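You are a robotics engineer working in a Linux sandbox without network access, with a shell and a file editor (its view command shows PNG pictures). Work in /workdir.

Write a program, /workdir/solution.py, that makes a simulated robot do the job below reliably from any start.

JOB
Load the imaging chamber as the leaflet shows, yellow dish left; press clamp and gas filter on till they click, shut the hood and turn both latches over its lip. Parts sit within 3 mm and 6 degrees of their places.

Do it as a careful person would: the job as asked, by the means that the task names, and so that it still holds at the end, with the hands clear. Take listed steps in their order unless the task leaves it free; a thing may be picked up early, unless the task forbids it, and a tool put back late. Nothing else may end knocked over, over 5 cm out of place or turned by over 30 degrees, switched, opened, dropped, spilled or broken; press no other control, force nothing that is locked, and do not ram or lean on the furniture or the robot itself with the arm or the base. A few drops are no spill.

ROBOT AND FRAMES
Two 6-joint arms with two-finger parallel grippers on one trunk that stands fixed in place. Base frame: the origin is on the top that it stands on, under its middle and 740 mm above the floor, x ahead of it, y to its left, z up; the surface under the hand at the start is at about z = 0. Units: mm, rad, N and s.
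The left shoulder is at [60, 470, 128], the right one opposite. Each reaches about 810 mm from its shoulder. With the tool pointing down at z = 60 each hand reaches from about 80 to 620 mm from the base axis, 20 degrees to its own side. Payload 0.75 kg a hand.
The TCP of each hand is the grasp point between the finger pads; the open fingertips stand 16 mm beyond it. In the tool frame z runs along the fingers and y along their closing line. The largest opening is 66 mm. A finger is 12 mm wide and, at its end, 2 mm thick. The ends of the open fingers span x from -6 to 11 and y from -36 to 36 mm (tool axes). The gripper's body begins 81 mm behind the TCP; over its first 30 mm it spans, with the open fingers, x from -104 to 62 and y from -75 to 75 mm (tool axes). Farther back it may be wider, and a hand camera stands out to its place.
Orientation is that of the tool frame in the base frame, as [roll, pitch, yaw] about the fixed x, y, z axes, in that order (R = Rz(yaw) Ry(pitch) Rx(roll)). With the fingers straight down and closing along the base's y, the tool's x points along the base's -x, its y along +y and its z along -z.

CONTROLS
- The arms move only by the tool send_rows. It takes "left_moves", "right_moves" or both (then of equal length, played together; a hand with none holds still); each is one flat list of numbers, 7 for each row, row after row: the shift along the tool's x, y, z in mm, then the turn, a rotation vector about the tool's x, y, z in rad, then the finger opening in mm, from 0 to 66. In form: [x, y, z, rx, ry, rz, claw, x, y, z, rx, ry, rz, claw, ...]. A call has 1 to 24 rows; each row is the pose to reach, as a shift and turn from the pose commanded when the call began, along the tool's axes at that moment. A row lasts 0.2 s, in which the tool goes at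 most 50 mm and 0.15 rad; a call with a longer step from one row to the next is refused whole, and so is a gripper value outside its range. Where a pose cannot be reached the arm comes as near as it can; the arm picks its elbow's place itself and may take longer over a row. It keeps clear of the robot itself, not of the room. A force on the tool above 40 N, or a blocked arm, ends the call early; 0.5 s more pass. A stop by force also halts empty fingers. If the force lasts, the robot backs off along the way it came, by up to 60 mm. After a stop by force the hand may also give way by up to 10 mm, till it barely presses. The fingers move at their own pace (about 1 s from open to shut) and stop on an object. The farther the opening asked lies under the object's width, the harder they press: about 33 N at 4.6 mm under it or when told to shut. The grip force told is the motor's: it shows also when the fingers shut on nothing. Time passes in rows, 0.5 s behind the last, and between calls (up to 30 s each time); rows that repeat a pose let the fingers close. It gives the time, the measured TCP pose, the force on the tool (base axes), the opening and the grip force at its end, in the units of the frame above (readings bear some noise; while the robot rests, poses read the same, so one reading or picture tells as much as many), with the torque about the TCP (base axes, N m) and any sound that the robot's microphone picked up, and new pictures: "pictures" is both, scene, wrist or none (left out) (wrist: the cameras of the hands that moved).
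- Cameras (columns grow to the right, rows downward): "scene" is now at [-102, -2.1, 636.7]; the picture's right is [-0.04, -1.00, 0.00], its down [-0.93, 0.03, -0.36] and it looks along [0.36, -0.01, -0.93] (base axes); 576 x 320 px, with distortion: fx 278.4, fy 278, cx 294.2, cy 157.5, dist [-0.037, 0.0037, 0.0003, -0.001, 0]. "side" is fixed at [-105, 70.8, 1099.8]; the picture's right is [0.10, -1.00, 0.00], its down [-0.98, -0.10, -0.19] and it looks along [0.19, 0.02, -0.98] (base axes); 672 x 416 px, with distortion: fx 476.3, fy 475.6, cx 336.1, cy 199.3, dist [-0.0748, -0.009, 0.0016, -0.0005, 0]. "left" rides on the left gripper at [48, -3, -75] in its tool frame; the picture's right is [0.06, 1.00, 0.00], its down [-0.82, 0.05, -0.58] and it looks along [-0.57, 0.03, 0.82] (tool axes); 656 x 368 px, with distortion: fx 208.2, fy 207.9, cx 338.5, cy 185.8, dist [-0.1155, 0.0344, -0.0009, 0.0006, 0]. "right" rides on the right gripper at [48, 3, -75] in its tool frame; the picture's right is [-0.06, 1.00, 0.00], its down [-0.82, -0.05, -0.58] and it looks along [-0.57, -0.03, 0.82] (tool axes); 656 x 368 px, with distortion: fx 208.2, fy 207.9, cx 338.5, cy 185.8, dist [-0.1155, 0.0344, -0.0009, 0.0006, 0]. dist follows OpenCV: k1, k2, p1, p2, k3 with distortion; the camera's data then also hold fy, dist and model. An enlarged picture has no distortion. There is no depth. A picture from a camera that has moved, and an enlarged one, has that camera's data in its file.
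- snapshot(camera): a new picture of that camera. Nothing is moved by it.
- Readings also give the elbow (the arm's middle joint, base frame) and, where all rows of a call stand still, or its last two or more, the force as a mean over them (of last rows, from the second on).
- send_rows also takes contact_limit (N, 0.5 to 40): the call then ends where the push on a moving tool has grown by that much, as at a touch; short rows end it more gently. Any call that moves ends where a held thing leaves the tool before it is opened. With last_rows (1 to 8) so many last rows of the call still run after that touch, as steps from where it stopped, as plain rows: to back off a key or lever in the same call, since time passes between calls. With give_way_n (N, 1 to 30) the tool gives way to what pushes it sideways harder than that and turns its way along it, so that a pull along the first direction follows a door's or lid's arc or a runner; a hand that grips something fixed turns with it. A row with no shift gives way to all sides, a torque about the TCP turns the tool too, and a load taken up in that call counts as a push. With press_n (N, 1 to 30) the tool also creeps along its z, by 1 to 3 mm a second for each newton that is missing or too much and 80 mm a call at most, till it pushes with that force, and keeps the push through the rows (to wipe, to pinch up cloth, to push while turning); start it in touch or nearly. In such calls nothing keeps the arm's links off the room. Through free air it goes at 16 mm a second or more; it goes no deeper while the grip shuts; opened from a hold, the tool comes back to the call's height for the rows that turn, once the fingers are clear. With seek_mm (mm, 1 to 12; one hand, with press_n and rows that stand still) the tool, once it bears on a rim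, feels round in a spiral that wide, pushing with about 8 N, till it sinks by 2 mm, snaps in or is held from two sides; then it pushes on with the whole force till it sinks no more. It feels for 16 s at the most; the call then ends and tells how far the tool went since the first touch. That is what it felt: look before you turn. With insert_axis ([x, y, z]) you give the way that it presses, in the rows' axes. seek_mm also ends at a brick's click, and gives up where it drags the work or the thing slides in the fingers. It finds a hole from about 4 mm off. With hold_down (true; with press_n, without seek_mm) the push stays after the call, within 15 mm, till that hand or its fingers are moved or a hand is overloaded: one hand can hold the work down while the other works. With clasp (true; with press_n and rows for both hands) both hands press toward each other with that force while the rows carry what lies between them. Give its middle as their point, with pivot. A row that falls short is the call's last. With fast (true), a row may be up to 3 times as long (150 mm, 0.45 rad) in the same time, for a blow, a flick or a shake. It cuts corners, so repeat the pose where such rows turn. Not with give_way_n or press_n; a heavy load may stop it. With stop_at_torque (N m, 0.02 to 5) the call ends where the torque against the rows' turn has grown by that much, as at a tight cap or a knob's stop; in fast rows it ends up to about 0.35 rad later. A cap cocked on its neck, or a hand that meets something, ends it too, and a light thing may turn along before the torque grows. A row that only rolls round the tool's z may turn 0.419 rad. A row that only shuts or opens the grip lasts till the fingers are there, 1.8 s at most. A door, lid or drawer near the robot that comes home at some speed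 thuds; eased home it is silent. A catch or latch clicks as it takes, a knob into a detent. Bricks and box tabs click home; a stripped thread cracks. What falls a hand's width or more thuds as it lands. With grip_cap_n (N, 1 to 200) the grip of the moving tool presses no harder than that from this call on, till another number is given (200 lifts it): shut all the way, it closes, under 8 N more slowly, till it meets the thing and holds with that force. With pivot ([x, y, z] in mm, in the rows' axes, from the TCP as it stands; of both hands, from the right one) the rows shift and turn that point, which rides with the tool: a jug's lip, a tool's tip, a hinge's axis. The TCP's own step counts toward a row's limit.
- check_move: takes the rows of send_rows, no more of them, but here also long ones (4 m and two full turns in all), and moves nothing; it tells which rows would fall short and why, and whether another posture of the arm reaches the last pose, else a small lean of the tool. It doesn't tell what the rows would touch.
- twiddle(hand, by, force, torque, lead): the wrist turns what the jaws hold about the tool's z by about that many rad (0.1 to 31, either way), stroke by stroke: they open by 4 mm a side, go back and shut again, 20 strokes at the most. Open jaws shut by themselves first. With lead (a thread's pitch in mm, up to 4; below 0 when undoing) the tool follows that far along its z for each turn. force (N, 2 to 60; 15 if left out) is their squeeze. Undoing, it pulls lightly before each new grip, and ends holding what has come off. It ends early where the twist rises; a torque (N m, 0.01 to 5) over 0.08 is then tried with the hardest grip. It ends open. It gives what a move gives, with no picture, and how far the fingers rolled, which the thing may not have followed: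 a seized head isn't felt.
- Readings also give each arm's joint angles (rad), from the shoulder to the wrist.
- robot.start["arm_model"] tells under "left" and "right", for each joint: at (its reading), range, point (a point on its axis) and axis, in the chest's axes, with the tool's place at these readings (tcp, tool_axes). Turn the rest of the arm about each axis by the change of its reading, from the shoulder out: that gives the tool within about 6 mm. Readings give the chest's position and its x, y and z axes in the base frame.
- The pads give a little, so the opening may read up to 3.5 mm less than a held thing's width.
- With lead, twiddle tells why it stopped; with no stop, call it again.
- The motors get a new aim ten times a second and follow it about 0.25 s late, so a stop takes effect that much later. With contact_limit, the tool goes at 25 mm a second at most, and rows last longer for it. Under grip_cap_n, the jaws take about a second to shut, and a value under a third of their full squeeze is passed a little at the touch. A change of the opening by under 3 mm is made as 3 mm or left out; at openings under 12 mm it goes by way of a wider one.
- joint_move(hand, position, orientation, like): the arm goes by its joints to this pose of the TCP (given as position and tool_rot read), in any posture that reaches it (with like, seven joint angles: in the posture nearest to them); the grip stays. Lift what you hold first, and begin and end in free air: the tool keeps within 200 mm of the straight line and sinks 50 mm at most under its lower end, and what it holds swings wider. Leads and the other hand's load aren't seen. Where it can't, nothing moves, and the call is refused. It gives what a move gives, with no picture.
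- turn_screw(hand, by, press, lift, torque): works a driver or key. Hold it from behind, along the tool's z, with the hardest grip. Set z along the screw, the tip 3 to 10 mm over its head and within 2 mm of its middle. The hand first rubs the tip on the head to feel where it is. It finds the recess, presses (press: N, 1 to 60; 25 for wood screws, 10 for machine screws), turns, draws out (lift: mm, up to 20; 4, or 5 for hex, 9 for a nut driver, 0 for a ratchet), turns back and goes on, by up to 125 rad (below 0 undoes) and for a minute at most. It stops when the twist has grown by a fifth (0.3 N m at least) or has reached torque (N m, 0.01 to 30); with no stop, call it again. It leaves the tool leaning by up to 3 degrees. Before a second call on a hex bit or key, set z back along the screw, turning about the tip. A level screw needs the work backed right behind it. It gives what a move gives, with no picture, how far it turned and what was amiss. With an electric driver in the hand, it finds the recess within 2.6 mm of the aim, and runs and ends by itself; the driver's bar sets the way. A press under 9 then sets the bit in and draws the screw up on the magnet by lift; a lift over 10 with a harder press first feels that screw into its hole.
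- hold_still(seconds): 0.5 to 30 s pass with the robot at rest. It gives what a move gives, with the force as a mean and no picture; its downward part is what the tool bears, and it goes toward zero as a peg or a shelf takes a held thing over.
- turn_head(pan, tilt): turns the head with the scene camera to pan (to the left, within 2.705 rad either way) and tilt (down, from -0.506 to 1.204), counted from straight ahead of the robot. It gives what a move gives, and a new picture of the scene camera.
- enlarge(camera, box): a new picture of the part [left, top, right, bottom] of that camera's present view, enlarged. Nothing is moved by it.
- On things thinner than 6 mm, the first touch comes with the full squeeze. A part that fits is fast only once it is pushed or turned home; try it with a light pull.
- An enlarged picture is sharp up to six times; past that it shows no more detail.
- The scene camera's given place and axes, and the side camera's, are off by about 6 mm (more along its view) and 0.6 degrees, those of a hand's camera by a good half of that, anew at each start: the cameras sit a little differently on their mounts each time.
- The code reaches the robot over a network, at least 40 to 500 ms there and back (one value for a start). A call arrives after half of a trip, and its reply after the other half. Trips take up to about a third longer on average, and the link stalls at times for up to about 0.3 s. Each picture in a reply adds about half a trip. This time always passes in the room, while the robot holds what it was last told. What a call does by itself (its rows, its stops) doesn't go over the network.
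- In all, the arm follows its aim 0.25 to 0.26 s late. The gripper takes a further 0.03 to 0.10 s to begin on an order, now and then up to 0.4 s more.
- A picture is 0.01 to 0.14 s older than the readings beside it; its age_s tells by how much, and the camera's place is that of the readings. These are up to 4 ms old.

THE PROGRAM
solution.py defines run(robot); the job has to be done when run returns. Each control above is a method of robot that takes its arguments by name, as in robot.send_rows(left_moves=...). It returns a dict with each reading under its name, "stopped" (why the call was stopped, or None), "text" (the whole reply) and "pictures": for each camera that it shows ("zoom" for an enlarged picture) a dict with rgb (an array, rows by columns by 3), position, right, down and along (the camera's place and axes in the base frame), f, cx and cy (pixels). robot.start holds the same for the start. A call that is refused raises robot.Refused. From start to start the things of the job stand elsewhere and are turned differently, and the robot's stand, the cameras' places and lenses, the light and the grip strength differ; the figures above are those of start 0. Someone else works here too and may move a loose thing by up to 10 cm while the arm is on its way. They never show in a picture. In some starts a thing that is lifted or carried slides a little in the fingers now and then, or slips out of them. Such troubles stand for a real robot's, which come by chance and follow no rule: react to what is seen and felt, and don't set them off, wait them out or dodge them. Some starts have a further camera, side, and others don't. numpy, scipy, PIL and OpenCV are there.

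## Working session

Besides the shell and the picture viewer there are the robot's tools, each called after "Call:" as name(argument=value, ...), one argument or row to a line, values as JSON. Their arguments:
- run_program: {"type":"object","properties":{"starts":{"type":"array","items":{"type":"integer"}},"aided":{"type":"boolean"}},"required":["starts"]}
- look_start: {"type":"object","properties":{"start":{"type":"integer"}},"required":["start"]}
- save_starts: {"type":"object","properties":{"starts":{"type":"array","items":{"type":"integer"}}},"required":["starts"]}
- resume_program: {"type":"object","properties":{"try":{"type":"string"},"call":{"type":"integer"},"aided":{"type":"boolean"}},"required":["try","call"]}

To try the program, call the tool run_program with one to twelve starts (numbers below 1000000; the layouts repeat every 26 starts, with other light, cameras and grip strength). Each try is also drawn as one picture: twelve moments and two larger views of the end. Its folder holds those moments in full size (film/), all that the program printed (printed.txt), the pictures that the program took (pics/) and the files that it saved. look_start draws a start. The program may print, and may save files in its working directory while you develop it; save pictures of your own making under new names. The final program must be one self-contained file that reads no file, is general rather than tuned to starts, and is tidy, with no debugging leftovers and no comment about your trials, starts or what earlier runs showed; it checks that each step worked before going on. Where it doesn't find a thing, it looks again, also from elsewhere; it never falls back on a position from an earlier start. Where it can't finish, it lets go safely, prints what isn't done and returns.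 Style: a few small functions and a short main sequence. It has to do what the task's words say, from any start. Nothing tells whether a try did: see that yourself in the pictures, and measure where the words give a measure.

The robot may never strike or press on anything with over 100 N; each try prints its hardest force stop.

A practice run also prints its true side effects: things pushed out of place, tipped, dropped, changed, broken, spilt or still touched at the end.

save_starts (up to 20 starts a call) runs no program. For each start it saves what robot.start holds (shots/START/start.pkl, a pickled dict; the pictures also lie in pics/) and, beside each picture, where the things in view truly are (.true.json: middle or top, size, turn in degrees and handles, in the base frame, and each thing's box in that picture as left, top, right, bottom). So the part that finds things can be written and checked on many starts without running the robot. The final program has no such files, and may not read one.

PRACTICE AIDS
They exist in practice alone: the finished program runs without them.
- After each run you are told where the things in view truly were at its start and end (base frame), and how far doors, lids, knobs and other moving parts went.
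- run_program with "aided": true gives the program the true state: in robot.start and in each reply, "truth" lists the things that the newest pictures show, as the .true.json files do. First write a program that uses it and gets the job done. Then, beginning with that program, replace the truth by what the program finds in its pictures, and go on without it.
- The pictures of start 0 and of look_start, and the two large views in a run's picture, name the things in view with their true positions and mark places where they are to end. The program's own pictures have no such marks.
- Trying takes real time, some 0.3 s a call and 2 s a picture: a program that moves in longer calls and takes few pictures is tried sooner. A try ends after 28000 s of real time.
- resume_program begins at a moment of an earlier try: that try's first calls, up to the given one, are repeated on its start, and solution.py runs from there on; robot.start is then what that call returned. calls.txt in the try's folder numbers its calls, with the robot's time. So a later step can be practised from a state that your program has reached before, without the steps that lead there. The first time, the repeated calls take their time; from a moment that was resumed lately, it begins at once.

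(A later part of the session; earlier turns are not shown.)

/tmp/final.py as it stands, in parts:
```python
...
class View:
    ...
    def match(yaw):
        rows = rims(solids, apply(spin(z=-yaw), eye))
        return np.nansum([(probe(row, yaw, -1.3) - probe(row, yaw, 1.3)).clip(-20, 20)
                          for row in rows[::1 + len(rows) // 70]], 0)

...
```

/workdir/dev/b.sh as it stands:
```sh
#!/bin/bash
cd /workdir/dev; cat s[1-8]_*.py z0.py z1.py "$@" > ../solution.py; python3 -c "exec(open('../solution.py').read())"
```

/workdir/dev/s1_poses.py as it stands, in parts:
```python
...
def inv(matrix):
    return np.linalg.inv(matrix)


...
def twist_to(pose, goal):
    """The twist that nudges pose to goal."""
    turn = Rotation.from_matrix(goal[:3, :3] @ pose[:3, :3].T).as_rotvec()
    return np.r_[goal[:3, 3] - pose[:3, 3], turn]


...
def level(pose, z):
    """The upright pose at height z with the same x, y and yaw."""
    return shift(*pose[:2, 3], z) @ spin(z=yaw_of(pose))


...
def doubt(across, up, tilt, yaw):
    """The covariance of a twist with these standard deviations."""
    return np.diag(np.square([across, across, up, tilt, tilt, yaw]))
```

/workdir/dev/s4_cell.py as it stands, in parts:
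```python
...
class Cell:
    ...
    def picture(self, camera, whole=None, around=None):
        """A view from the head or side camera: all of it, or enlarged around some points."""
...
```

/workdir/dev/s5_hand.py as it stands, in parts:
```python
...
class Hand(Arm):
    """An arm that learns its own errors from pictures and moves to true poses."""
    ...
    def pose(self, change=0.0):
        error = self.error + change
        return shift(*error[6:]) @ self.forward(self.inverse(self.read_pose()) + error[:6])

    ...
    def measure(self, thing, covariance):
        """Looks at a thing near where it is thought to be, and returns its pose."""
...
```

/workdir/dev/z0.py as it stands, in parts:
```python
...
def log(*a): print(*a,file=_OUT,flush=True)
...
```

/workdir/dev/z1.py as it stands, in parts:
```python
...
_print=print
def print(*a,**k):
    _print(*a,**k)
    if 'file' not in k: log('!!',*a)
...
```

View /workdir/pics/m.png

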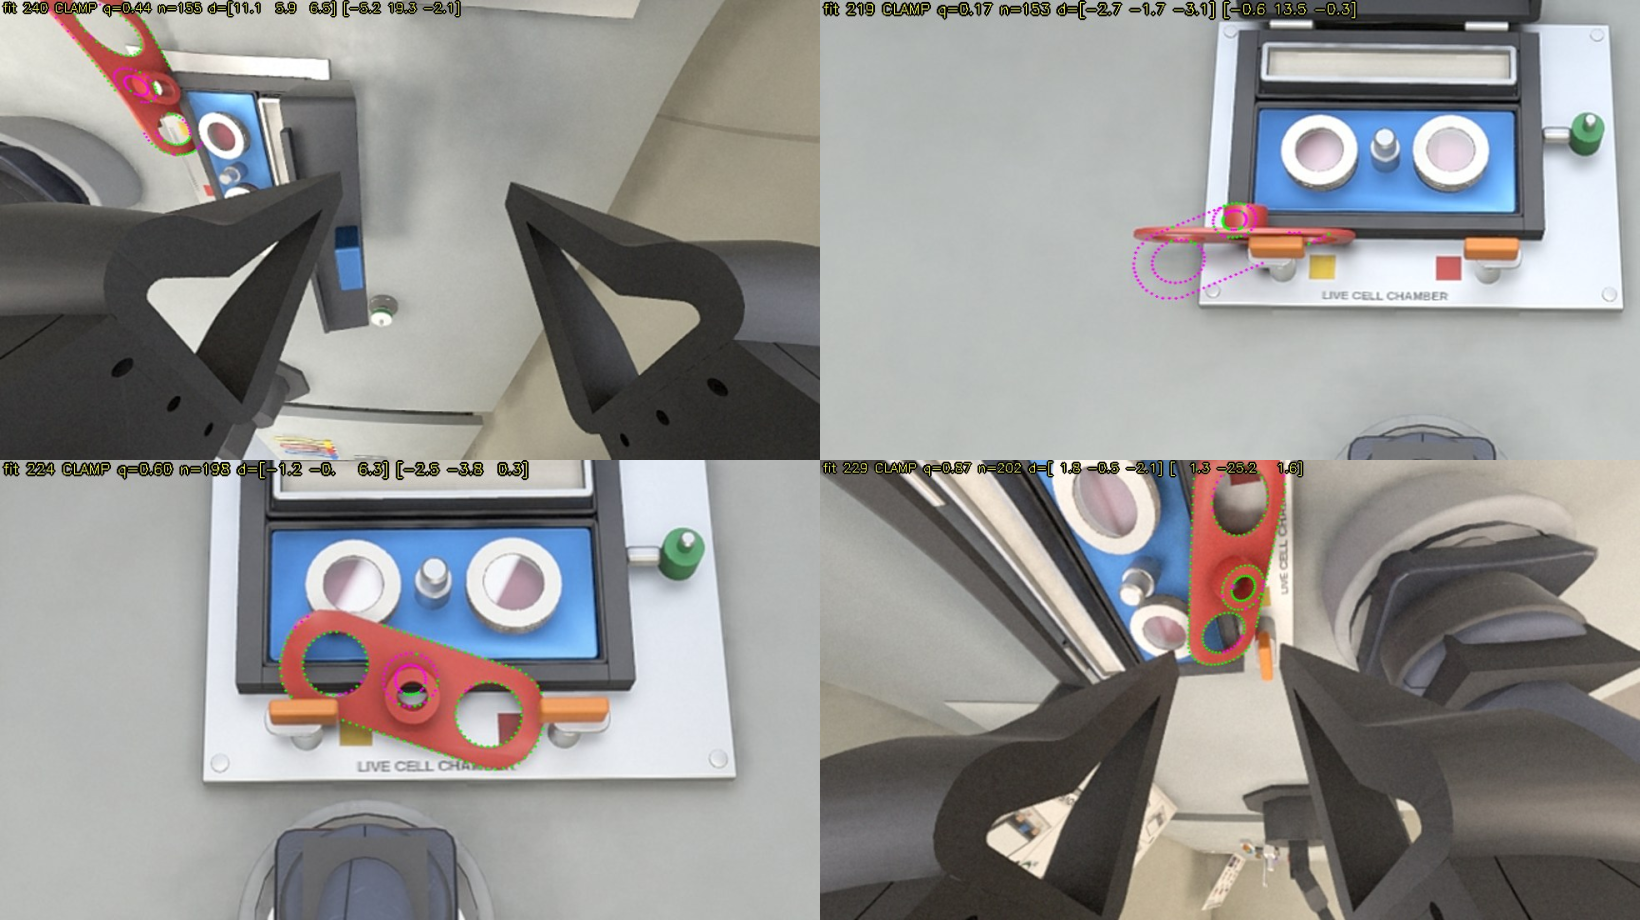

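```bash
cd /workdir/dev; mkdir -p old/v40; cp s[1-8]_*.py old/v40/; ./b.sh
```

```text
(no output)
```

Call:
run_program(
  starts=[47,48,49,51,71,72,73,74,75,77,81,91],
  aided=true,
)

```text
start 47: the program ran to its end; ended at 738 s after 453 calls; force stops 0; side effects: none; picture: runs/049_start47/film.png
truly, at the start (base frame, mm): wick trough middle [285.0, 245.0, 10.0], turned -90.0 degrees; dish carrier middle [217.0, 243.0, 17.0], turned -94.0 degrees; imaging dish middle [-3.0, -135.0, 7.0], turned -77.0 degrees; dish cover middle [211.0, -208.0, 5.0], turned -94.0 degrees; imaging dish middle [85.0, -141.0, 7.0], turned -80.0 degrees; dish cover middle [259.0, -289.0, 5.0], turned -92.0 degrees; dish clamp middle [26.0, 235.0, 8.0], turned -94.0 degrees; gas filter middle [365.0, -202.0, 24.0], turned -123.0 degrees; leaflet middle [443.0, 361.0, 133.0], turned -99.0 degrees; filter peg middle [365.0, -202.0, 7.0], turned -123.0 degrees; chamber hood middle [316.0, 20.0, 85.0], turned to 105.0 degrees (shut 0.0, open 105.0)
truly, at the end (base frame, mm): wick trough middle [247.0, 21.0, 26.0], turned -90.0 degrees; dish carrier middle [196.0, 19.0, 33.0], turned -90.0 degrees; imaging dish middle [196.0, 54.0, 26.0], turned -47.0 degrees; dish cover middle [196.0, 54.0, 31.0], turned -94.0 degrees; imaging dish middle [196.0, -14.0, 26.0], turned -79.0 degrees; dish cover middle [195.0, -15.0, 31.0], turned -92.0 degrees; dish clamp middle [196.0, 19.0, 45.0], turned -90.0 degrees; gas filter middle [215.0, -90.0, 42.0], turned -122.0 degrees; leaflet middle [443.0, 361.0, 133.0], turned -99.0 degrees; filter peg middle [365.0, -202.0, 7.0], turned -122.0 degrees
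truly, parts that move: chamber hood turns from 0 (shut) to 105 (open) degrees: 105 at the start, -0 to 105 on the way, -0 at the end; left hood latch turns from 90 (shut) to 0 (open) degrees: 0 at the start, 0 to 90 on the way, 90 at the end; right hood latch turns from 90 (shut) to 0 (open) degrees: 0 at the start, 0 to 90 on the way, 90 at the end
The chamber is loaded, shut and latched.

start 48: the program ran to its end; ended at 701 s after 462 calls; force stops 0; side effects: none; picture: runs/049_start48/film.png
truly, at the start (base frame, mm): wick trough middle [285.0, 245.0, 10.0], turned -90.0 degrees; dish carrier middle [212.0, 266.0, 17.0], turned -102.0 degrees; imaging dish middle [-1.0, -236.0, 7.0], turned -113.0 degrees; dish cover middle [138.0, -201.0, 5.0], turned -126.0 degrees; imaging dish middle [70.0, -69.0, 7.0], turned -100.0 degrees; dish cover middle [313.0, -208.0, 5.0], turned -109.0 degrees; dish clamp middle [54.0, 258.0, 8.0], turned -80.0 degrees; gas filter middle [397.0, -200.0, 24.0], turned -63.0 degrees; chamber hood middle [316.0, 20.0, 85.0], turned to 105.0 degrees (shut 0.0, open 105.0); leaflet middle [443.0, 402.0, 133.0], turned -82.0 degrees; right hood latch middle [137.0, -36.0, 38.0], turned to 0.0 degrees (shut 90.0, open 0.0); left hood latch middle [137.0, 76.0, 38.0], turned to 0.0 degrees (shut 90.0, open 0.0); filter peg middle [397.0, -200.0, 7.0], turned -63.0 degrees
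truly, at the end (base frame, mm): wick trough middle [248.0, 19.0, 26.0], turned -90.0 degrees; dish carrier middle [196.0, 20.0, 33.0], turned -90.0 degrees; imaging dish middle [195.0, 54.0, 26.0], turned -111.0 degrees; dish cover middle [195.0, 54.0, 31.0], turned -127.0 degrees; imaging dish middle [196.0, -14.0, 26.0], turned -146.0 degrees; dish cover middle [196.0, -13.0, 31.0], turned -138.0 degrees; dish clamp middle [196.0, 20.0, 45.0], turned -90.0 degrees; gas filter middle [215.0, -90.0, 42.0], turned -63.0 degrees; leaflet middle [443.0, 402.0, 133.0], turned -82.0 degrees; filter peg middle [396.0, -201.0, 7.0], turned -63.0 degrees
truly, parts that move: chamber hood turns from 0 (shut) to 105 (open) degrees: 105 at the start, -0 to 105 on the way, -0 at the end; right hood latch turns from 90 (shut) to 0 (open) degrees: 0 at the start, 0 to 90 on the way, 90 at the end; left hood latch turns from 90 (shut) to 0 (open) degrees: 0 at the start, 0 to 90 on the way, 90 at the end
The chamber is loaded, shut and latched.

start 49: the program ran to its end; ended at 764 s after 482 calls; force stops 0; side effects: none; picture: runs/049_start49/film.png
truly, at the start (base frame, mm): wick trough middle [291.0, 270.0, 10.0], turned -91.0 degrees; dish carrier middle [199.0, 252.0, 17.0], turned -74.0 degrees; imaging dish middle [53.0, -293.0, 7.0], turned -78.0 degrees; dish cover middle [251.0, -197.0, 5.0], turned -88.0 degrees; imaging dish middle [69.0, -208.0, 7.0], turned -129.0 degrees; dish cover middle [188.0, -269.0, 5.0], turned -84.0 degrees; dish clamp middle [41.0, 198.0, 8.0], turned -92.0 degrees; gas filter middle [370.0, -231.0, 24.0], turned -107.0 degrees; chamber hood middle [316.0, 20.0, 85.0], turned to 105.0 degrees (shut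 0.0, open 105.0); filter peg middle [370.0, -231.0, 7.0], turned -107.0 degrees; leaflet middle [455.0, 325.0, 133.0], turned -98.0 degrees; left hood latch middle [137.0, 76.0, 38.0], turned to 0.0 degrees (shut 90.0, open 0.0); right hood latch middle [137.0, -36.0, 38.0], turned to 0.0 degrees (shut 90.0, open 0.0)
truly, at the end (base frame, mm): wick trough middle [247.0, 20.0, 26.0], turned -90.0 degrees; dish carrier middle [196.0, 19.0, 33.0], turned -90.0 degrees; imaging dish middle [196.0, 53.0, 26.0], turned -77.0 degrees; dish cover middle [196.0, 53.0, 31.0], turned -89.0 degrees; imaging dish middle [196.0, -14.0, 26.0], turned -132.0 degrees; dish cover middle [196.0, -14.0, 31.0], turned -85.0 degrees; dish clamp middle [196.0, 19.0, 45.0], turned -90.0 degrees; gas filter middle [215.0, -90.0, 42.0], turned -108.0 degrees; leaflet middle [455.0, 325.0, 133.0], turned -98.0 degrees; filter peg middle [370.0, -232.0, 7.0], turned -107.0 degrees
truly, parts that move: chamber hood turns from 0 (shut) to 105 (open) degrees: 105 at the start, -0 to 105 on the way, -0 at the end; left hood latch turns from 90 (shut) to 0 (open) degrees: 0 at the start, 0 to 90 on the way, 90 at the end; right hood latch turns from 90 (shut) to 0 (open) degrees: 0 at the start, 0 to 90 on the way, 90 at the end
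the red dish has been moved
The chamber is loaded, shut and latched.

start 51: the program ran to its end; ended at 771 s after 509 calls; force stops 0; side effects: none; picture: runs/049_start51/film.png
truly, at the start (base frame, mm): wick trough middle [293.0, 276.0, 10.0], turned -87.0 degrees; dish carrier middle [204.0, 236.0, 17.0], turned -103.0 degrees; imaging dish middle [126.0, -265.0, 7.0], turned -64.0 degrees; dish cover middle [119.0, -167.0, 5.0], turned -88.0 degrees; imaging dish middle [44.0, -191.0, 7.0], turned -116.0 degrees; dish cover middle [229.0, -210.0, 5.0], turned -90.0 degrees; dish clamp middle [34.0, 181.0, 8.0], turned -75.0 degrees; gas filter middle [331.0, -125.0, 24.0], turned -115.0 degrees; chamber hood middle [316.0, 20.0, 85.0], turned to 105.0 degrees (shut 0.0, open 105.0); filter peg middle [331.0, -125.0, 7.0], turned -115.0 degrees; leaflet middle [458.0, 376.0, 133.0], turned -95.0 degrees; right hood latch middle [137.0, -36.0, 38.0], turned to 0.0 degrees (shut 90.0, open 0.0); left hood latch middle [137.0, 76.0, 38.0], turned to 0.0 degrees (shut 90.0, open 0.0)
truly, at the end (base frame, mm): wick trough middle [248.0, 20.0, 26.0], turned -90.0 degrees; dish carrier middle [196.0, 19.0, 33.0], turned -90.0 degrees; imaging dish middle [195.0, 53.0, 26.0], turned -65.0 degrees; dish cover middle [195.0, 52.0, 31.0], turned -87.0 degrees; imaging dish middle [196.0, -15.0, 26.0], turned -116.0 degrees; dish cover middle [195.0, -16.0, 31.0], turned -90.0 degrees; dish clamp middle [196.0, 19.0, 45.0], turned -90.0 degrees; gas filter middle [215.0, -90.0, 42.0], turned -85.0 degrees; leaflet middle [458.0, 376.0, 133.0], turned -95.0 degrees; filter peg middle [331.0, -125.0, 7.0], turned -115.0 degrees
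truly, parts that move: chamber hood turns from 0 (shut) to 105 (open) degrees: 105 at the start, -0 to 105 on the way, -0 at the end; right hood latch turns from 90 (shut) to 0 (open) degrees: 0 at the start, 0 to 90 on the way, 90 at the end; left hood latch turns from 90 (shut) to 0 (open) degrees: 0 at the start, 0 to 90 on the way, 90 at the end
the left hand was stopped: stopped in row 6 (left hand): the held thing left the tool; the commanded pose is now the measured one
the cover of the red dish is not where it was
The chamber is loaded, shut and latched.

start 71: the program ran to its end; ended at 875 s after 458 calls; force stops 0; side effects: none; picture: runs/049_start71/film.png
truly, at the start (base frame, mm): wick trough middle [315.0, 282.0, 10.0], turned -101.0 degrees; dish carrier middle [212.0, 228.0, 17.0], turned -91.0 degrees; imaging dish middle [35.0, -196.0, 7.0], turned -123.0 degrees; dish cover middle [265.0, -222.0, 5.0], turned -97.0 degrees; imaging dish middle [145.0, -205.0, 7.0], turned -85.0 degrees; dish cover middle [113.0, -306.0, 5.0], turned -59.0 degrees; dish clamp middle [18.0, 167.0, 8.0], turned -81.0 degrees; gas filter middle [359.0, -184.0, 24.0], turned -59.0 degrees; chamber hood middle [316.0, 20.0, 85.0], turned to 105.0 degrees (shut 0.0, open 105.0); filter peg middle [359.0, -184.0, 7.0], turned -59.0 degrees; left hood latch middle [137.0, 76.0, 38.0], turned to 0.0 degrees (shut 90.0, open 0.0); right hood latch middle [137.0, -36.0, 38.0], turned to 0.0 degrees (shut 90.0, open 0.0); leaflet middle [465.0, 409.0, 133.0], turned -91.0 degrees
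truly, at the end (base frame, mm): wick trough middle [247.0, 20.0, 26.0], turned -90.0 degrees; dish carrier middle [195.0, 20.0, 33.0], turned -90.0 degrees; imaging dish middle [195.0, 53.0, 26.0], turned -123.0 degrees; dish cover middle [194.0, -15.0, 31.0], turned -97.0 degrees; imaging dish middle [195.0, -15.0, 26.0], turned -84.0 degrees; dish cover middle [194.0, 53.0, 31.0], turned -58.0 degrees; dish clamp middle [195.0, 20.0, 45.0], turned -90.0 degrees; gas filter middle [215.0, -90.0, 42.0], turned -58.0 degrees; leaflet middle [465.0, 409.0, 133.0], turned -91.0 degrees; filter peg middle [359.0, -185.0, 7.0], turned -59.0 degrees
truly, parts that move: chamber hood turns from 0 (shut) to 105 (open) degrees: 105 at the start, -0 to 105 on the way, -0 at the end; left hood latch turns from 90 (shut) to 0 (open) degrees: 0 at the start, 0 to 90 on the way, 90 at the end; right hood latch turns from 90 (shut) to 0 (open) degrees: 0 at the start, 0 to 90 on the way, 90 at the end
The chamber is loaded, shut and latched.

start 72: the program ran to its end; ended at 785 s after 510 calls; force stops 0; side effects: none; picture: runs/049_start72/film.png
truly, at the start (base frame, mm): wick trough middle [322.0, 189.0, 10.0], turned -93.0 degrees; dish carrier middle [210.0, 242.0, 17.0], turned -100.0 degrees; imaging dish middle [58.0, -219.0, 7.0], turned -110.0 degrees; dish cover middle [178.0, -197.0, 5.0], turned -75.0 degrees; imaging dish middle [50.0, -140.0, 7.0], turned -89.0 degrees; dish cover middle [161.0, -295.0, 5.0], turned -88.0 degrees; dish clamp middle [77.0, 246.0, 8.0], turned -110.0 degrees; gas filter middle [294.0, -219.0, 24.0], turned -94.0 degrees; chamber hood middle [316.0, 20.0, 85.0], turned to 105.0 degrees (shut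 0.0, open 105.0); filter peg middle [294.0, -219.0, 7.0], turned -94.0 degrees; leaflet middle [455.0, 382.0, 133.0], turned -90.0 degrees; right hood latch middle [137.0, -36.0, 38.0], turned to 0.0 degrees (shut 90.0, open 0.0); left hood latch middle [137.0, 76.0, 38.0], turned to 0.0 degrees (shut 90.0, open 0.0)
truly, at the end (base frame, mm): wick trough middle [248.0, 19.0, 26.0], turned -90.0 degrees; dish carrier middle [196.0, 19.0, 33.0], turned -90.0 degrees; imaging dish middle [196.0, 53.0, 26.0], turned -108.0 degrees; dish cover middle [196.0, 52.0, 31.0], turned -75.0 degrees; imaging dish middle [196.0, -15.0, 26.0], turned -89.0 degrees; dish cover middle [196.0, -15.0, 31.0], turned -87.0 degrees; dish clamp middle [196.0, 19.0, 45.0], turned -90.0 degrees; gas filter middle [215.0, -90.0, 42.0], turned -94.0 degrees; leaflet middle [455.0, 382.0, 133.0], turned -90.0 degrees; filter peg middle [294.0, -219.0, 7.0], turned -94.0 degrees
truly, parts that move: chamber hood turns from 0 (shut) to 105 (open) degrees: 105 at the start, -0 to 105 on the way, -0 at the end; right hood latch turns from 90 (shut) to 0 (open) degrees: 0 at the start, 0 to 90 on the way, 90 at the end; left hood latch turns from 90 (shut) to 0 (open) degrees: 0 at the start, 0 to 90 on the way, 90 at the end
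The chamber is loaded, shut and latched.

start 73: the program ran to its end; ended at 702 s after 459 calls; force stops 0; side effects: none; picture: runs/049_start73/film.png
truly, at the start (base frame, mm): wick trough middle [285.0, 245.0, 10.0], turned -90.0 degrees; dish carrier middle [217.0, 243.0, 17.0], turned -94.0 degrees; imaging dish middle [-4.0, -135.0, 7.0], turned -77.0 degrees; dish cover middle [211.0, -208.0, 5.0], turned -94.0 degrees; imaging dish middle [85.0, -141.0, 7.0], turned -80.0 degrees; dish cover middle [259.0, -289.0, 5.0], turned -92.0 degrees; dish clamp middle [26.0, 235.0, 8.0], turned -94.0 degrees; gas filter middle [365.0, -202.0, 24.0], turned -123.0 degrees; chamber hood middle [316.0, 20.0, 85.0], turned to 105.0 degrees (shut 0.0, open 105.0); leaflet middle [443.0, 361.0, 133.0], turned -99.0 degrees; right hood latch middle [137.0, -36.0, 38.0], turned to 0.0 degrees (shut 90.0, open 0.0); left hood latch middle [137.0, 76.0, 38.0], turned to 0.0 degrees (shut 90.0, open 0.0); filter peg middle [365.0, -202.0, 7.0], turned -123.0 degrees
truly, at the end (base frame, mm): wick trough middle [247.0, 19.0, 26.0], turned -90.0 degrees; dish carrier middle [196.0, 19.0, 33.0], turned -90.0 degrees; imaging dish middle [195.0, 53.0, 26.0], turned -48.0 degrees; dish cover middle [196.0, 53.0, 31.0], turned -94.0 degrees; imaging dish middle [195.0, -15.0, 26.0], turned -79.0 degrees; dish cover middle [195.0, -15.0, 31.0], turned -92.0 degrees; dish clamp middle [196.0, 19.0, 45.0], turned -90.0 degrees; gas filter middle [215.0, -90.0, 42.0], turned -122.0 degrees; leaflet middle [443.0, 361.0, 133.0], turned -99.0 degrees; filter peg middle [365.0, -202.0, 7.0], turned -123.0 degrees
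truly, parts that move: chamber hood turns from 0 (shut) to 105 (open) degrees: 105 at the start, -0 to 105 on the way, -0 at the end; right hood latch turns from 90 (shut) to 0 (open) degrees: 0 at the start, 0 to 90 on the way, 90 at the end; left hood latch turns from 90 (shut) to 0 (open) degrees: 0 at the start, 0 to 90 on the way, 90 at the end
The chamber is loaded, shut and latched.

start 74: the program ran to its end; ended at 927 s after 600 calls; force stops 0; side effects: none; picture: runs/049_start74/film.png
truly, at the start (base frame, mm): wick trough middle [285.0, 245.0, 10.0], turned -90.0 degrees; dish carrier middle [212.0, 266.0, 17.0], turned -102.0 degrees; imaging dish middle [-1.0, -236.0, 7.0], turned -113.0 degrees; dish cover middle [138.0, -201.0, 5.0], turned -126.0 degrees; imaging dish middle [70.0, -69.0, 7.0], turned -100.0 degrees; dish cover middle [313.0, -208.0, 5.0], turned -109.0 degrees; dish clamp middle [54.0, 258.0, 8.0], turned -80.0 degrees; gas filter middle [397.0, -200.0, 24.0], turned -63.0 degrees; chamber hood middle [316.0, 20.0, 85.0], turned to 105.0 degrees (shut 0.0, open 105.0); leaflet middle [443.0, 402.0, 133.0], turned -82.0 degrees; filter peg middle [397.0, -200.0, 7.0], turned -63.0 degrees; right hood latch middle [137.0, -36.0, 38.0], turned to 0.0 degrees (shut 90.0, open 0.0); left hood latch middle [137.0, 76.0, 38.0], turned to 0.0 degrees (shut 90.0, open 0.0)
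truly, at the end (base frame, mm): wick trough middle [247.0, 19.0, 26.0], turned -90.0 degrees; dish carrier middle [197.0, 19.0, 33.0], turned -90.0 degrees; imaging dish middle [197.0, 54.0, 26.0], turned -110.0 degrees; dish cover middle [197.0, 54.0, 31.0], turned -126.0 degrees; imaging dish middle [197.0, -14.0, 26.0], turned -131.0 degrees; dish cover middle [196.0, -15.0, 31.0], turned -139.0 degrees; dish clamp middle [197.0, 19.0, 45.0], turned -90.0 degrees; gas filter middle [215.0, -90.0, 42.0], turned -64.0 degrees; leaflet middle [443.0, 402.0, 133.0], turned -82.0 degrees; filter peg middle [397.0, -200.0, 7.0], turned -63.0 degrees
truly, parts that move: chamber hood turns from 0 (shut) to 105 (open) degrees: 105 at the start, -0 to 105 on the way, -0 at the end; right hood latch turns from 90 (shut) to 0 (open) degrees: 0 at the start, 0 to 90 on the way, 90 at the end; left hood latch turns from 90 (shut) to 0 (open) degrees: 0 at the start, 0 to 90 on the way, 90 at the end
the red dish does not go into its place
The chamber is loaded, shut and latched.

start 75: the program ran to its end; ended at 237 s after 168 calls; force stops 0; side effects: none; picture: runs/049_start75/film.png
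truly, at the start (base frame, mm): wick trough middle [291.0, 270.0, 10.0], turned -91.0 degrees; dish carrier middle [199.0, 252.0, 17.0], turned -74.0 degrees; imaging dish middle [53.0, -293.0, 7.0], turned -78.0 degrees; dish cover middle [251.0, -197.0, 5.0], turned -88.0 degrees; imaging dish middle [69.0, -208.0, 7.0], turned -129.0 degrees; dish cover middle [188.0, -269.0, 5.0], turned -84.0 degrees; dish clamp middle [41.0, 198.0, 8.0], turned -92.0 degrees; gas filter middle [370.0, -231.0, 24.0], turned -107.0 degrees; chamber hood middle [316.0, 20.0, 85.0], turned to 105.0 degrees (shut 0.0, open 105.0); filter peg middle [370.0, -231.0, 7.0], turned -107.0 degrees; leaflet middle [455.0, 325.0, 133.0], turned -98.0 degrees; left hood latch middle [137.0, 76.0, 38.0], turned to 0.0 degrees (shut 90.0, open 0.0); right hood latch middle [137.0, -36.0, 38.0], turned to 0.0 degrees (shut 90.0, open 0.0)
truly, at the end (base frame, mm): wick trough middle [247.0, 19.0, 26.0], turned -90.0 degrees; dish carrier middle [197.0, 20.0, 33.0], turned -90.0 degrees; imaging dish middle [111.0, -366.0, 7.0], turned -75.0 degrees; dish cover middle [251.0, -197.0, 5.0], turned -88.0 degrees; imaging dish middle [69.0, -208.0, 7.0], turned -129.0 degrees; dish cover middle [188.0, -269.0, 5.0], turned -84.0 degrees; dish clamp middle [41.0, 198.0, 8.0], turned -92.0 degrees; gas filter middle [370.0, -231.0, 24.0], turned -107.0 degrees; leaflet middle [455.0, 325.0, 133.0], turned -98.0 degrees; filter peg middle [370.0, -231.0, 7.0], turned -107.0 degrees
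truly, parts that move: chamber hood turns from 0 (shut) to 105 (open) degrees: 105 at the start, 105 to 105 on the way, 105 at the end; left hood latch turns from 90 (shut) to 0 (open) degrees: 0 at the start, 0 to 0 on the way, 0 at the end; right hood latch turns from 90 (shut) to 0 (open) degrees: 0 at the start, 0 to 0 on the way, 0 at the end
the yellow dish is not where it was
no hand reaches the yellow dish and its place
no hand reaches the yellow dish and its place
no hand reaches the yellow dish and its place
no hand reaches the yellow dish and its place
no hand reaches the yellow dish and its place
no hand reaches the yellow dish and its place
no hand reaches the yellow dish and its place
Not done: load the yellow dish, load the red dish, load the cover of the yellow dish, load the cover of the red dish, load the clamp, load the gas filter, shut the hood, turn the left latch, turn the right latch

start 77: the program ran to its end; ended at 756 s after 493 calls; force stops 0; side effects: none; picture: runs/049_start77/film.png
truly, at the start (base frame, mm): wick trough middle [293.0, 276.0, 10.0], turned -87.0 degrees; dish carrier middle [204.0, 236.0, 17.0], turned -103.0 degrees; imaging dish middle [126.0, -265.0, 7.0], turned -64.0 degrees; dish cover middle [119.0, -167.0, 5.0], turned -88.0 degrees; imaging dish middle [44.0, -191.0, 7.0], turned -116.0 degrees; dish cover middle [229.0, -210.0, 5.0], turned -90.0 degrees; dish clamp middle [34.0, 181.0, 8.0], turned -75.0 degrees; gas filter middle [331.0, -125.0, 24.0], turned -115.0 degrees; filter peg middle [331.0, -125.0, 7.0], turned -115.0 degrees; chamber hood middle [316.0, 20.0, 85.0], turned to 105.0 degrees (shut 0.0, open 105.0); left hood latch middle [137.0, 76.0, 38.0], turned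 to 0.0 degrees (shut 90.0, open 0.0); leaflet middle [458.0, 376.0, 133.0], turned -95.0 degrees; right hood latch middle [137.0, -36.0, 38.0], turned to 0.0 degrees (shut 90.0, open 0.0)
truly, at the end (base frame, mm): wick trough middle [247.0, 20.0, 26.0], turned -90.0 degrees; dish carrier middle [196.0, 19.0, 33.0], turned -90.0 degrees; imaging dish middle [196.0, 54.0, 26.0], turned -65.0 degrees; dish cover middle [197.0, 54.0, 31.0], turned -88.0 degrees; imaging dish middle [196.0, -15.0, 26.0], turned -116.0 degrees; dish cover middle [196.0, -15.0, 31.0], turned -89.0 degrees; dish clamp middle [196.0, 19.0, 45.0], turned -90.0 degrees; gas filter middle [215.0, -90.0, 42.0], turned -85.0 degrees; leaflet middle [458.0, 376.0, 133.0], turned -95.0 degrees; filter peg middle [331.0, -125.0, 7.0], turned -115.0 degrees
truly, parts that move: chamber hood turns from 0 (shut) to 105 (open) degrees: 105 at the start, -0 to 105 on the way, -0 at the end; left hood latch turns from 90 (shut) to 0 (open) degrees: 0 at the start, 0 to 90 on the way, 90 at the end; right hood latch turns from 90 (shut) to 0 (open) degrees: 0 at the start, 0 to 90 on the way, 90 at the end
the trough has been moved
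The chamber is loaded, shut and latched.

start 81: the program ran to its end; ended at 758 s after 485 calls; force stops 0; side effects: none; picture: runs/049_start81/film.png
truly, at the start (base frame, mm): wick trough middle [265.0, 300.0, 10.0], turned -97.0 degrees; dish carrier middle [182.0, 221.0, 17.0], turned -89.0 degrees; imaging dish middle [36.0, -205.0, 7.0], turned -103.0 degrees; dish cover middle [188.0, -159.0, 5.0], turned -62.0 degrees; imaging dish middle [144.0, -238.0, 7.0], turned -88.0 degrees; dish cover middle [241.0, -289.0, 5.0], turned -81.0 degrees; dish clamp middle [15.0, 191.0, 8.0], turned -75.0 degrees; gas filter middle [340.0, -243.0, 24.0], turned -113.0 degrees; chamber hood middle [316.0, 20.0, 85.0], turned to 105.0 degrees (shut 0.0, open 105.0); filter peg middle [340.0, -243.0, 7.0], turned -113.0 degrees; leaflet middle [455.0, 329.0, 133.0], turned -98.0 degrees; right hood latch middle [137.0, -36.0, 38.0], turned to 0.0 degrees (shut 90.0, open 0.0); left hood latch middle [137.0, 76.0, 38.0], turned to 0.0 degrees (shut 90.0, open 0.0)
truly, at the end (base frame, mm): wick trough middle [247.0, 20.0, 26.0], turned -90.0 degrees; dish carrier middle [197.0, 19.0, 33.0], turned -90.0 degrees; imaging dish middle [197.0, 54.0, 26.0], turned -105.0 degrees; dish cover middle [197.0, 54.0, 31.0], turned -62.0 degrees; imaging dish middle [196.0, -15.0, 26.0], turned -97.0 degrees; dish cover middle [196.0, -16.0, 31.0], turned -81.0 degrees; dish clamp middle [197.0, 19.0, 45.0], turned -90.0 degrees; gas filter middle [215.0, -90.0, 42.0], turned -113.0 degrees; leaflet middle [455.0, 329.0, 133.0], turned -98.0 degrees; filter peg middle [341.0, -243.0, 7.0], turned -113.0 degrees
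truly, parts that move: chamber hood turns from 0 (shut) to 105 (open) degrees: 105 at the start, -0 to 105 on the way, -0 at the end; right hood latch turns from 90 (shut) to 0 (open) degrees: 0 at the start, 0 to 90 on the way, 90 at the end; left hood latch turns from 90 (shut) to 0 (open) degrees: 0 at the start, 0 to 90 on the way, 90 at the end
the red dish is not where it was
The chamber is loaded, shut and latched.

start 91: the program ran to its end; ended at 937 s after 547 calls; force stops 0; side effects: none; picture: runs/049_start91/film.png
truly, at the start (base frame, mm): wick trough middle [284.0, 242.0, 10.0], turned -89.0 degrees; dish carrier middle [154.0, 323.0, 17.0], turned -86.0 degrees; imaging dish middle [81.0, -207.0, 7.0], turned -61.0 degrees; dish cover middle [195.0, -159.0, 5.0], turned -91.0 degrees; imaging dish middle [18.0, -85.0, 7.0], turned -122.0 degrees; dish cover middle [221.0, -250.0, 5.0], turned -102.0 degrees; dish clamp middle [33.0, 290.0, 8.0], turned -67.0 degrees; gas filter middle [263.0, -112.0, 24.0], turned -101.0 degrees; chamber hood middle [266.0, 70.0, 85.0], turned to 105.0 degrees (shut 0.0, open 105.0); filter peg middle [263.0, -112.0, 7.0], turned -101.0 degrees; leaflet middle [420.0, 308.0, 133.0], turned -93.0 degrees; right hood latch middle [87.0, 14.0, 38.0], turned to 0.0 degrees (shut 90.0, open 0.0); left hood latch middle [87.0, 126.0, 38.0], turned to 0.0 degrees (shut 90.0, open 0.0)
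truly, at the end (base frame, mm): wick trough middle [198.0, 69.0, 26.0], turned -90.0 degrees; dish carrier middle [146.0, 69.0, 33.0], turned -90.0 degrees; imaging dish middle [147.0, 104.0, 26.0], turned -60.0 degrees; dish cover middle [147.0, 104.0, 31.0], turned -106.0 degrees; imaging dish middle [147.0, 36.0, 26.0], turned -120.0 degrees; dish cover middle [146.0, 35.0, 31.0], turned -102.0 degrees; dish clamp middle [146.0, 69.0, 45.0], turned -90.0 degrees; gas filter middle [165.0, -40.0, 42.0], turned -131.0 degrees; leaflet middle [420.0, 308.0, 133.0], turned -93.0 degrees; filter peg middle [263.0, -112.0, 7.0], turned -101.0 degrees; left hood latch middle [88.0, 125.0, 38.0], turned to 90.0 degrees (shut 90.0, open 0.0)
truly, parts that move: chamber hood turns from 0 (shut) to 105 (open) degrees: 105 at the start, -0 to 105 on the way, -0 at the end; right hood latch turns from 90 (shut) to 0 (open) degrees: 0 at the start, 0 to 90 on the way, 90 at the end; left hood latch turns from 90 (shut) to 0 (open) degrees: 0 at the start, 0 to 90 on the way, 90 at the end
the carrier has slid or turned in the fingers
the carrier has slid or turned in the fingers
The chamber is loaded, shut and latched.
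```

```bash
cd /workdir; sed -n '/>> plan_grip carrier/,/>> load yellow/p' runs/049_start91/log.txt | grep -v "look err\|marks\|>> offset\|settled\|COVER\|DISH\|CLAMP\|FILTER" | cut -c1-140 | awk '/put_back/{s=1} /load carrier/{s=0} !s' | head -100
```

```text
>> plan_grip carrier
   plan left yaw -85.0 lean -0.0 [ 2.6  0.  27. ] seat yaw -90.0 1.9s
>> pick carrier
left t=140 rows 1 at [235.7 467.3 260.4] F [ 5.7 -0.6  3.6] open 32.1 
left t=141 rows 1 at [235.6 467.3 260.3] F [4.7 0.  4.5] open 32.1 
left t=146 rows 17 at [140.6 321.3  84. ] F [1.3 0.2 5.5] open 32.1 
left t=147 rows 1 at [140.5 321.4  83.8] F [2.2 0.1 5.8] open 32.1 
    fit 43 CARRIER q=0.96 n=198 d=[ 1.7  1.3 -0.4] [ 0.1  0.1 -0.3]
   offset 2.57 -0.45 [ 1.7  1.3 -0.4] [ 0.   0.  -0.3]
left t=150 rows 10 at [141.8 321.8  56.1] F [ 0.4 -1.3  6.2] open 32.1 
left t=151 rows 1 at [141.7 322.   55.9] F [ 0.  -2.8  5.1] open 32.1 
    fit 45 CARRIER q=0.94 n=184 d=[ 0.2 -0.2 -0.2] [ 0.   0.1 -0. ]
   offset 2.66 -0.69 [ 1.9  1.1 -0.7] [ 0.   0.  -0.4]
left t=154 rows 9 at [142.6 321.8  29.7] F [ 1.4 -1.6  5.9] open 32.1 
left t=156 rows 6 at [141.6 322.1  29.9] F [ 1.1 -0.6  6.6] open 32.1 
left t=157 rows 1 at [141.4 322.3  29.8] F [ 0.  -1.3  5.7] open 32.1 
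    fit 47 CARRIER q=0.94 n=171 d=[0.4 0.1 0.2] [ 0.   0.1 -0. ]
   offset 3.06 -0.51 [ 2.3  1.2 -0.5] [ 0.   0.  -0.4]
left t=159 rows 3 at [141.9 322.1  26.7] F [ 1.6 -1.   5.2] open 32.1 
left t=160 rows 1 at [141.9 322.2  25.7] F [ 1.  -0.4  8. ] open 15.0 
left t=162 rows 6 at [142.  322.1  51.8] F [ -0.1  -0.6 -10.2] open 15.0 
left t=163 rows 1 at [142.2 321.9  52. ] F [ -0.6  -1.3 -10.3] open 15.0 
    fit 49 CARRIER q=0.86 n=124 d=[ 0.  -0.2 -0.5] [-0.1  0.2  0. ]
>> set_down carrier
left t=168 rows 16 at [134.7  70.   82.2] F [-2.  12.7 -3.1] open 15.0 
left t=169 rows 1 at [134.8  69.7  82.1] F [-2.8 12.4 -3.1] open 15.0 
    fit 51 CARRIER q=0.28 n=130 d=[ 2.  -0.7 -6.5] [-3.2 -3.6  2.5]
    fit 52 CARRIER q=0.75 n=136 d=[ 0.2 -4.4  0.6] [-17.8  -0.8  -1.9]
!! the carrier has slid or turned in the fingers
left t=171 rows 1 at [133.9  68.4  83. ] F [-1.5 12.2 -2.4] open 15.0 
>> load carrier
    fit 53 CARRIER q=0.98 n=244 d=[-0.2 -0.5  0.2] [-0.   0.  -0.1]
>> plan_grip carrier
   plan left yaw -101.0 lean -0.0 [ 2.5 -0.7 27. ] seat yaw -105.0 2.1s
>> pick carrier
left t=208 rows 1 at [236.6 468.1 259.1] F [3.6 0.6 1.6] open 32.1 
left t=209 rows 1 at [236.5 468.1 259.1] F [ 4.5 -0.7  0.5] open 32.1 
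left t=214 rows 17 at [138.2 317.2  81.2] F [ 1.8 -4.6  3.7] open 32.1 
left t=215 rows 1 at [138.2 317.5  80.8] F [ 1.4 -5.1  3.6] open 32.1 
    fit 62 CARRIER q=0.94 n=205 d=[ 0.8  1.3 -0.9] [ 0.  -0.  -0.1]
   offset 1.55 -0.86 [ 0.8  1.3 -0.9] [ 0.   0.  -0.1]
left t=218 rows 9 at [140.1 318.6  53.9] F [ 0.2 -1.5  6.7] open 32.1 
left t=219 rows 1 at [140.  318.7  53.7] F [ 0.6 -1.7  6.3] open 32.1 
    fit 64 CARRIER q=0.87 n=185 d=[0.1 0.3 0.4] [0. 0. 0.]
   offset 1.78 -0.46 [ 0.8  1.5 -0.5] [ 0.  0. -0.]
left t=222 rows 9 at [140.  318.4  30.1] F [-0.2 -1.5  5.8] open 32.1 
left t=223 rows 1 at [140.  318.6  30. ] F [ 0.3 -1.2  6.1] open 32.1 
    fit 66 CARRIER q=0.90 n=170 d=[ 0.  -0.5 -0.2] [-0.1 -0.2 -0. ]
   offset 1.44 -0.64 [ 0.9  1.  -0.6] [ 0.   0.  -0.1]
left t=225 rows 3 at [140.2 317.1  25.6] F [-0.3 -1.7  6. ] open 32.1 
left t=226 rows 1 at [140.  317.2  25.1] F [ 1.8 -5.   4.7] open 15.0 
left t=228 rows 6 at [139.8 317.5  51. ] F [ -1.   -0.1 -10.2] open 15.0 
left t=229 rows 1 at [140.  317.3  51.3] F [ -0.3  -0.7 -10.7] open 15.0 
    fit 68 CARRIER q=0.80 n=126 d=[-0.3 -0.3 -0. ] [-0.2 -0.   0. ]
>> set_down carrier
left t=234 rows 17 at [135.3  69.9  79.8] F [-1.7 13.  -2.5] open 15.0 
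left t=235 rows 1 at [135.3  69.8  79.9] F [-2.4 12.7 -2. ] open 15.0 
    fit 70 CARRIER q=0.70 n=135 d=[-0.6 -3.4  0.4] [-14.8   2.5  -1.7]
!! the carrier has slid or turned in the fingers
left t=236 rows 1 at [136.3  68.3  80.9] F [-1.1 10.9 -3. ] open 15.0 
>> load carrier
    fit 71 CARRIER q=0.98 n=245 d=[-0.9  1.2  0.2] [-0.1  0.   0.3]
>> plan_grip carrier
   plan left yaw -73.0 lean -0.0 [ 2.5  0.7 27. ] seat yaw -75.0 2.5s
>> pick carrier
left t=276 rows 1 at [235.6 467.6 259.4] F [5.6 0.2 4.2] open 32.1 
left t=277 rows 1 at [235.5 467.6 259.3] F [ 5.  -0.1  1.6] open 32.1 
left t=282 rows 17 at [139.9 313.9  82.6] F [ 1.4 -0.8  5.9] open 32.1 
left t=283 rows 1 at [139.9 313.9  82.4] F [1.8 0.8 5.2] open 32.1 
    fit 80 CARRIER q=0.95 n=211 d=[ 1.6  0.7 -1.4] [-0.  -0.1 -0.3]
   offset 2.09 -1.38 [ 1.6  0.7 -1.4] [ 0.   0.  -0.3]
left t=286 rows 9 at [142.4 314.2  53.7] F [ 1.9 -0.8  6.1] open 32.1 
left t=288 rows 6 at [141.  315.3  53.3] F [0.1 0.8 4.7] open 32.1 
left t=289 rows 1 at [140.9 315.4  53.2] F [1.3 0.7 4.4] open 32.1 
    fit 82 CARRIER q=0.94 n=188 d=[ 0.2 -0.1  0.1] [-0.   0.1 -0. ]
   offset 2.32 -1.26 [ 1.8  0.6 -1.3] [ 0.   0.  -0.3]
left t=292 rows 9 at [142.  314.4  28.5] F [ 0.1 -1.9  7.4] open 32.1 
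left t=293 rows 1 at [141.9 314.5  28.3] F [-0.5 -1.4  5.7] open 32.1 
    fit 84 CARRIER q=0.95 n=174 d=[ 0.2 -0.1 -0.1] [-0.2  0.   0. ]
   offset 2.44 -1.34 [ 2.   0.5 -1.3] [ 0.   0.  -0.3]
left t=295 rows 2 at [142.4 314.6  26. ] F [ 0.9 -1.4  5.4] open 32.1 
left t=296 rows 1 at [142.3 314.8  25.7] F [0.8 0.1 4.9] open 15.0 
left t=298 rows 6 at [141.9 315.2  52. ] F [  0.8   0.1 -10.1] open 15.0 
left t=299 rows 1 at [142.  315.   52.2] F [  0.   -1.1 -10.2] open 15.0 
    fit 86 CARRIER q=0.87 n=133 d=[ 0.2  0.1 -0. ] [-0.2  0.1 -0.1]
>> set_down carrier
left t=304 rows 16 at [135.3  69.3  82.4] F [-2.3 12.9 -3.7] open 15.0 
left t=305 rows 1 at [135.3  69.1  82.5] F [-1.  12.6 -3.1] open 15.0 
    fit 88 CARRIER q=0.87 n=144 d=[ 0.6 -2.7  0.2] [-10.2  -2.7  -2.6]
left t=309 rows 13 at [134.7  66.9  62.6] F [ 0.5 -1.6  3.5] open 15.0 
left t=310 rows 1 at [134.7  67.1  62.4] F [ 0.1 -1.3  2.1] open 15.0 
    fit 90 CARRIER q=0.91 n=144 d=[ 0.1  0.  -0. ] [-0.  -0.2 -0.1]
>> line_up
left t=312 rows 6 at [135.6  67.6  52.7] F [ 0.6 -2.2  2.7] open 15.0 
left t=313 rows 1 at [135.6  67.7  52.5] F [ 0.5 -0.7  4.1] open 15.0 
    fit 92 CARRIER q=0.90 n=144 d=[ 0.  -0.   0.1] [-0.  -0.1 -0.1]
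   offset 0.64 -1.37 [ 0.   0.4 -1.7] [ 0.2  0.1 -0.3]
>> lower carrier
left t=316 rows 6 at [135.4  66.7  45.6] F [ 0.9 -5.1  4.5] open 15.0 
left t=316 rows 1 at [135.5  66.5  44.6] F [ 0.3 -3.3  6. ] open 15.0 
```

```bash
cd /workdir; for d in runs/04[3-9]_start*; do [ -f $d/log.txt ] || continue; python3 - $d <<'E'
import sys,re
d=sys.argv[1]; L=open(d+'/log.txt').read().split('\n'); out=[]
for i,l in enumerate(L):
    if l.startswith('>> set_down'):
        fits=[x for x in L[i+1:i+8] if re.match(r'\s+fit \d+ [A-Z]+ ',x)]
        prev=[x for x in L[:i] if re.match('(left|right) t=',x)][-1]
        if fits:
            f=max(fits,key=lambda x:x.split('q=')[1][:4]); v=[float(t) for t in re.findall(r'-?\d+\.\d*',f.split('d=')[1])]
            if max(map(abs,v[3:]))>3.5 or max(map(abs,v[:3]))>3: out.append(l[12:]+' '+str(v)+' from '+prev.split('at')[1].split('F')[0])
if out: print(d[5:],*out,sep=' | ')
E
done
cd dev; cat > zt.py <<'E'

_go=Hand.go
def go(hand,*goals,step=20.0):
    if hand.load is not None and hand.load.name=='carrier' and len(goals)>8:
        for g in goals:
            _go(hand,g,step=step); p=hand.measure(hand.load,doubt(3,3,.05,.05)); hand.hold=inv(hand.pose())@p
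            _print(hand.pose()[:3,3],np.degrees(twist_to(level(p,0),p)[3:]))
            if g is goals[1] or g is goals[3]: hand.cell.picture('scene'); 
        raise SystemExit
    return _go(hand,*goals,step=step)
Hand.go=go
_lp=leaflet_parts
def load(cell,part,_l=load):
    if part.name!='trough': _l(cell,part)
E
./b.sh zt.py
```

```text
043_start90 | clamp [0.2, 0.2, -0.8, -0.3, -1.4, -6.1] from  [ 62.5 200.2  47.4] 
046_start13 | carrier [0.1, -4.6, 0.5, -18.1, -0.8, -3.1] from  [151.4 310.4  52.4]  | carrier [-0.4, -2.5, 0.2, -10.4, 2.0, 0.4] from  [150.6 306.   51.3] 
046_start24 | clamp [0.0, 0.1, -0.4, -0.2, -1.4, -5.4] from  [ -5.2 230.8  47.5] 
046_start39 | carrier [0.2, -2.5, 0.2, -10.0, -0.8, -2.2] from  [155.8 327.8  54.5] 
046_start40 | carrier [-0.0, 0.1, -3.7, 0.1, 0.1, 0.0] from  [212.  292.4  49.4] 
046_start44 | cover of the red dish [0.3, 0.2, -4.1, -0.6, 0.0, 0.1] from  [ 332.1 -287.7   42.5] 
048_start65 | carrier [0.1, -4.5, 0.6, -17.9, -0.8, -3.0] from  [161.5 323.   50.3]  | carrier [-0.6, -3.6, 0.4, -13.3, 2.1, -1.8] from  [159.6 319.9  53.7] 
048_start67 | clamp [-0.3, 2.3, -0.5, 15.0, 0.7, -5.3] from  [140.1  31.6  60.9]  | clamp [0.1, -0.9, -0.2, -4.2, -0.1, 1.3] from  [127.6  29.5  52.7] 
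049_start72 | trough [0.6, 1.5, -2.0, 3.9, -0.1, 1.0] from  [327.3 227.8  48.4] 
049_start91 | trough [0.8, 2.5, -4.7, 7.1, -0.8, 0.8] from  [266.5 286.4  47.4]  | carrier [0.2, -4.4, 0.6, -17.8, -0.8, -1.9] from  [142.2 321.9  52. ]  | carrier [-0.6, -3.4, 0.4, -14.8, 2.5, -1.7] from  [140.  317.3  51.3]  | carrier [0.6, -2.7, 0.2, -10.2, -2.7, -2.6] from  [142.  315.   52.2] 
```

Call:
run_program(
  starts=[91],
  aided=true,
)

```text
start 91: the program ran to its end; ended at 133 s after 95 calls; force stops 0; side effects: ch carrier is still touched; picture: runs/050_start91/film.png
truly, at the start (base frame, mm): wick trough middle [284.0, 242.0, 10.0], turned -89.0 degrees; dish carrier middle [154.0, 323.0, 17.0], turned -86.0 degrees; imaging dish middle [81.0, -207.0, 7.0], turned -61.0 degrees; dish cover middle [195.0, -159.0, 5.0], turned -91.0 degrees; imaging dish middle [18.0, -85.0, 7.0], turned -122.0 degrees; dish cover middle [221.0, -250.0, 5.0], turned -102.0 degrees; dish clamp middle [33.0, 290.0, 8.0], turned -67.0 degrees; gas filter middle [263.0, -112.0, 24.0], turned -101.0 degrees; chamber hood middle [266.0, 70.0, 85.0], turned to 105.0 degrees (shut 0.0, open 105.0); filter peg middle [263.0, -112.0, 7.0], turned -101.0 degrees; leaflet middle [420.0, 308.0, 133.0], turned -93.0 degrees; right hood latch middle [87.0, 14.0, 38.0], turned to 0.0 degrees (shut 90.0, open 0.0); left hood latch middle [87.0, 126.0, 38.0], turned to 0.0 degrees (shut 90.0, open 0.0)
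truly, at the end (base frame, mm): wick trough middle [284.0, 242.0, 10.0], turned -89.0 degrees; dish carrier middle [145.0, 73.0, 56.0], turned -91.0 degrees; imaging dish middle [81.0, -207.0, 7.0], turned -61.0 degrees; dish cover middle [195.0, -159.0, 5.0], turned -91.0 degrees; imaging dish middle [18.0, -85.0, 7.0], turned -122.0 degrees; dish cover middle [221.0, -250.0, 5.0], turned -102.0 degrees; dish clamp middle [33.0, 290.0, 8.0], turned -67.0 degrees; gas filter middle [263.0, -112.0, 24.0], turned -101.0 degrees; right hood latch middle [87.0, 14.0, 38.0], turned to 0.0 degrees (shut 90.0, open 0.0); left hood latch middle [87.0, 126.0, 38.0], turned to 0.0 degrees (shut 90.0, open 0.0); chamber hood middle [266.0, 70.0, 85.0], turned to 105.0 degrees (shut 0.0, open 105.0); filter peg middle [263.0, -112.0, 7.0], turned -101.0 degrees; leaflet middle [420.0, 308.0, 133.0], turned -93.0 degrees
truly, parts that move: chamber hood turns from 0 (shut) to 105 (open) degrees: 105 at the start, 105 to 105 on the way, 105 at the end; right hood latch turns from 90 (shut) to 0 (open) degrees: 0 at the start, 0 to 0 on the way, 0 at the end; left hood latch turns from 90 (shut) to 0 (open) degrees: 0 at the start, 0 to 0 on the way, 0 at the end
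[140.2 324.7  82.7] [-25.1  -2.8   0.6]
[138.9 305.7  80.8] [-24.9  -2.4   0.5]
[138.7 287.7  81.8] [-24.7  -2.1   0.4]
[137.9 269.4  68.2] [-24.5  -2.1   0.4]
[137.9 251.6  69.4] [-24.6  -2.    0.4]
[137.5 233.6  70.5] [-24.7  -2.    0.5]
[137.9 215.   71.5] [-24.9  -2.    0.5]
[138.3 197.1  73.7] [-24.4  -1.4   0.4]
[137.7 176.9  72.1] [-24.5  -1.4   0.4]
[135.1 161.4  77.2] [-24.2  -1.2   0.4]
[137.1 142.9  76.6] [-24.2  -1.    0.4]
[136.7 124.9  77.1] [-24.2  -0.6   0.3]
[135.9 106.2  78.2] [-24.1  -0.4   0.3]
[134.8  88.4  79.2] [-23.9  -0.3   0.3]
[133.4  70.3  65.2] [-18.1  -0.1   0. ]
```

```bash
cd /workdir; ls runs/050_start91/pics | grep png | tail -24 | tr '\n' ' '; python3 - <<'E'
import cv2,numpy as np,glob
d='runs/050_start91/pics/'
L=sorted(glob.glob(d+'*_left.png')); S=sorted(glob.glob(d+'*_scene.png'))
a=[cv2.imread(f) for f in L[-17:-14]]
s=cv2.resize(cv2.imread(S[-2])[60:244,0:328],(656,368),interpolation=cv2.INTER_CUBIC)
im=np.vstack([np.hstack(a[:2]),np.hstack([a[2],s])])
cv2.imwrite('pics/m.png',(255*(im/255)**.6).astype(np.uint8))
E
```

```text
050_zoom.png 051_zoom.png 055_left.png 058_left.png 064_left.png 067_left.png 072_left.png 074_left.png 077_left.png 078_scene.png 080_left.png 082_left.png 083_scene.png 085_left.png 087_left.png 090_left.png 092_left.png 094_left.png 097_left.png 099_left.png 102_left.png 104_left.png 106_left.png 109_left.png 
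```

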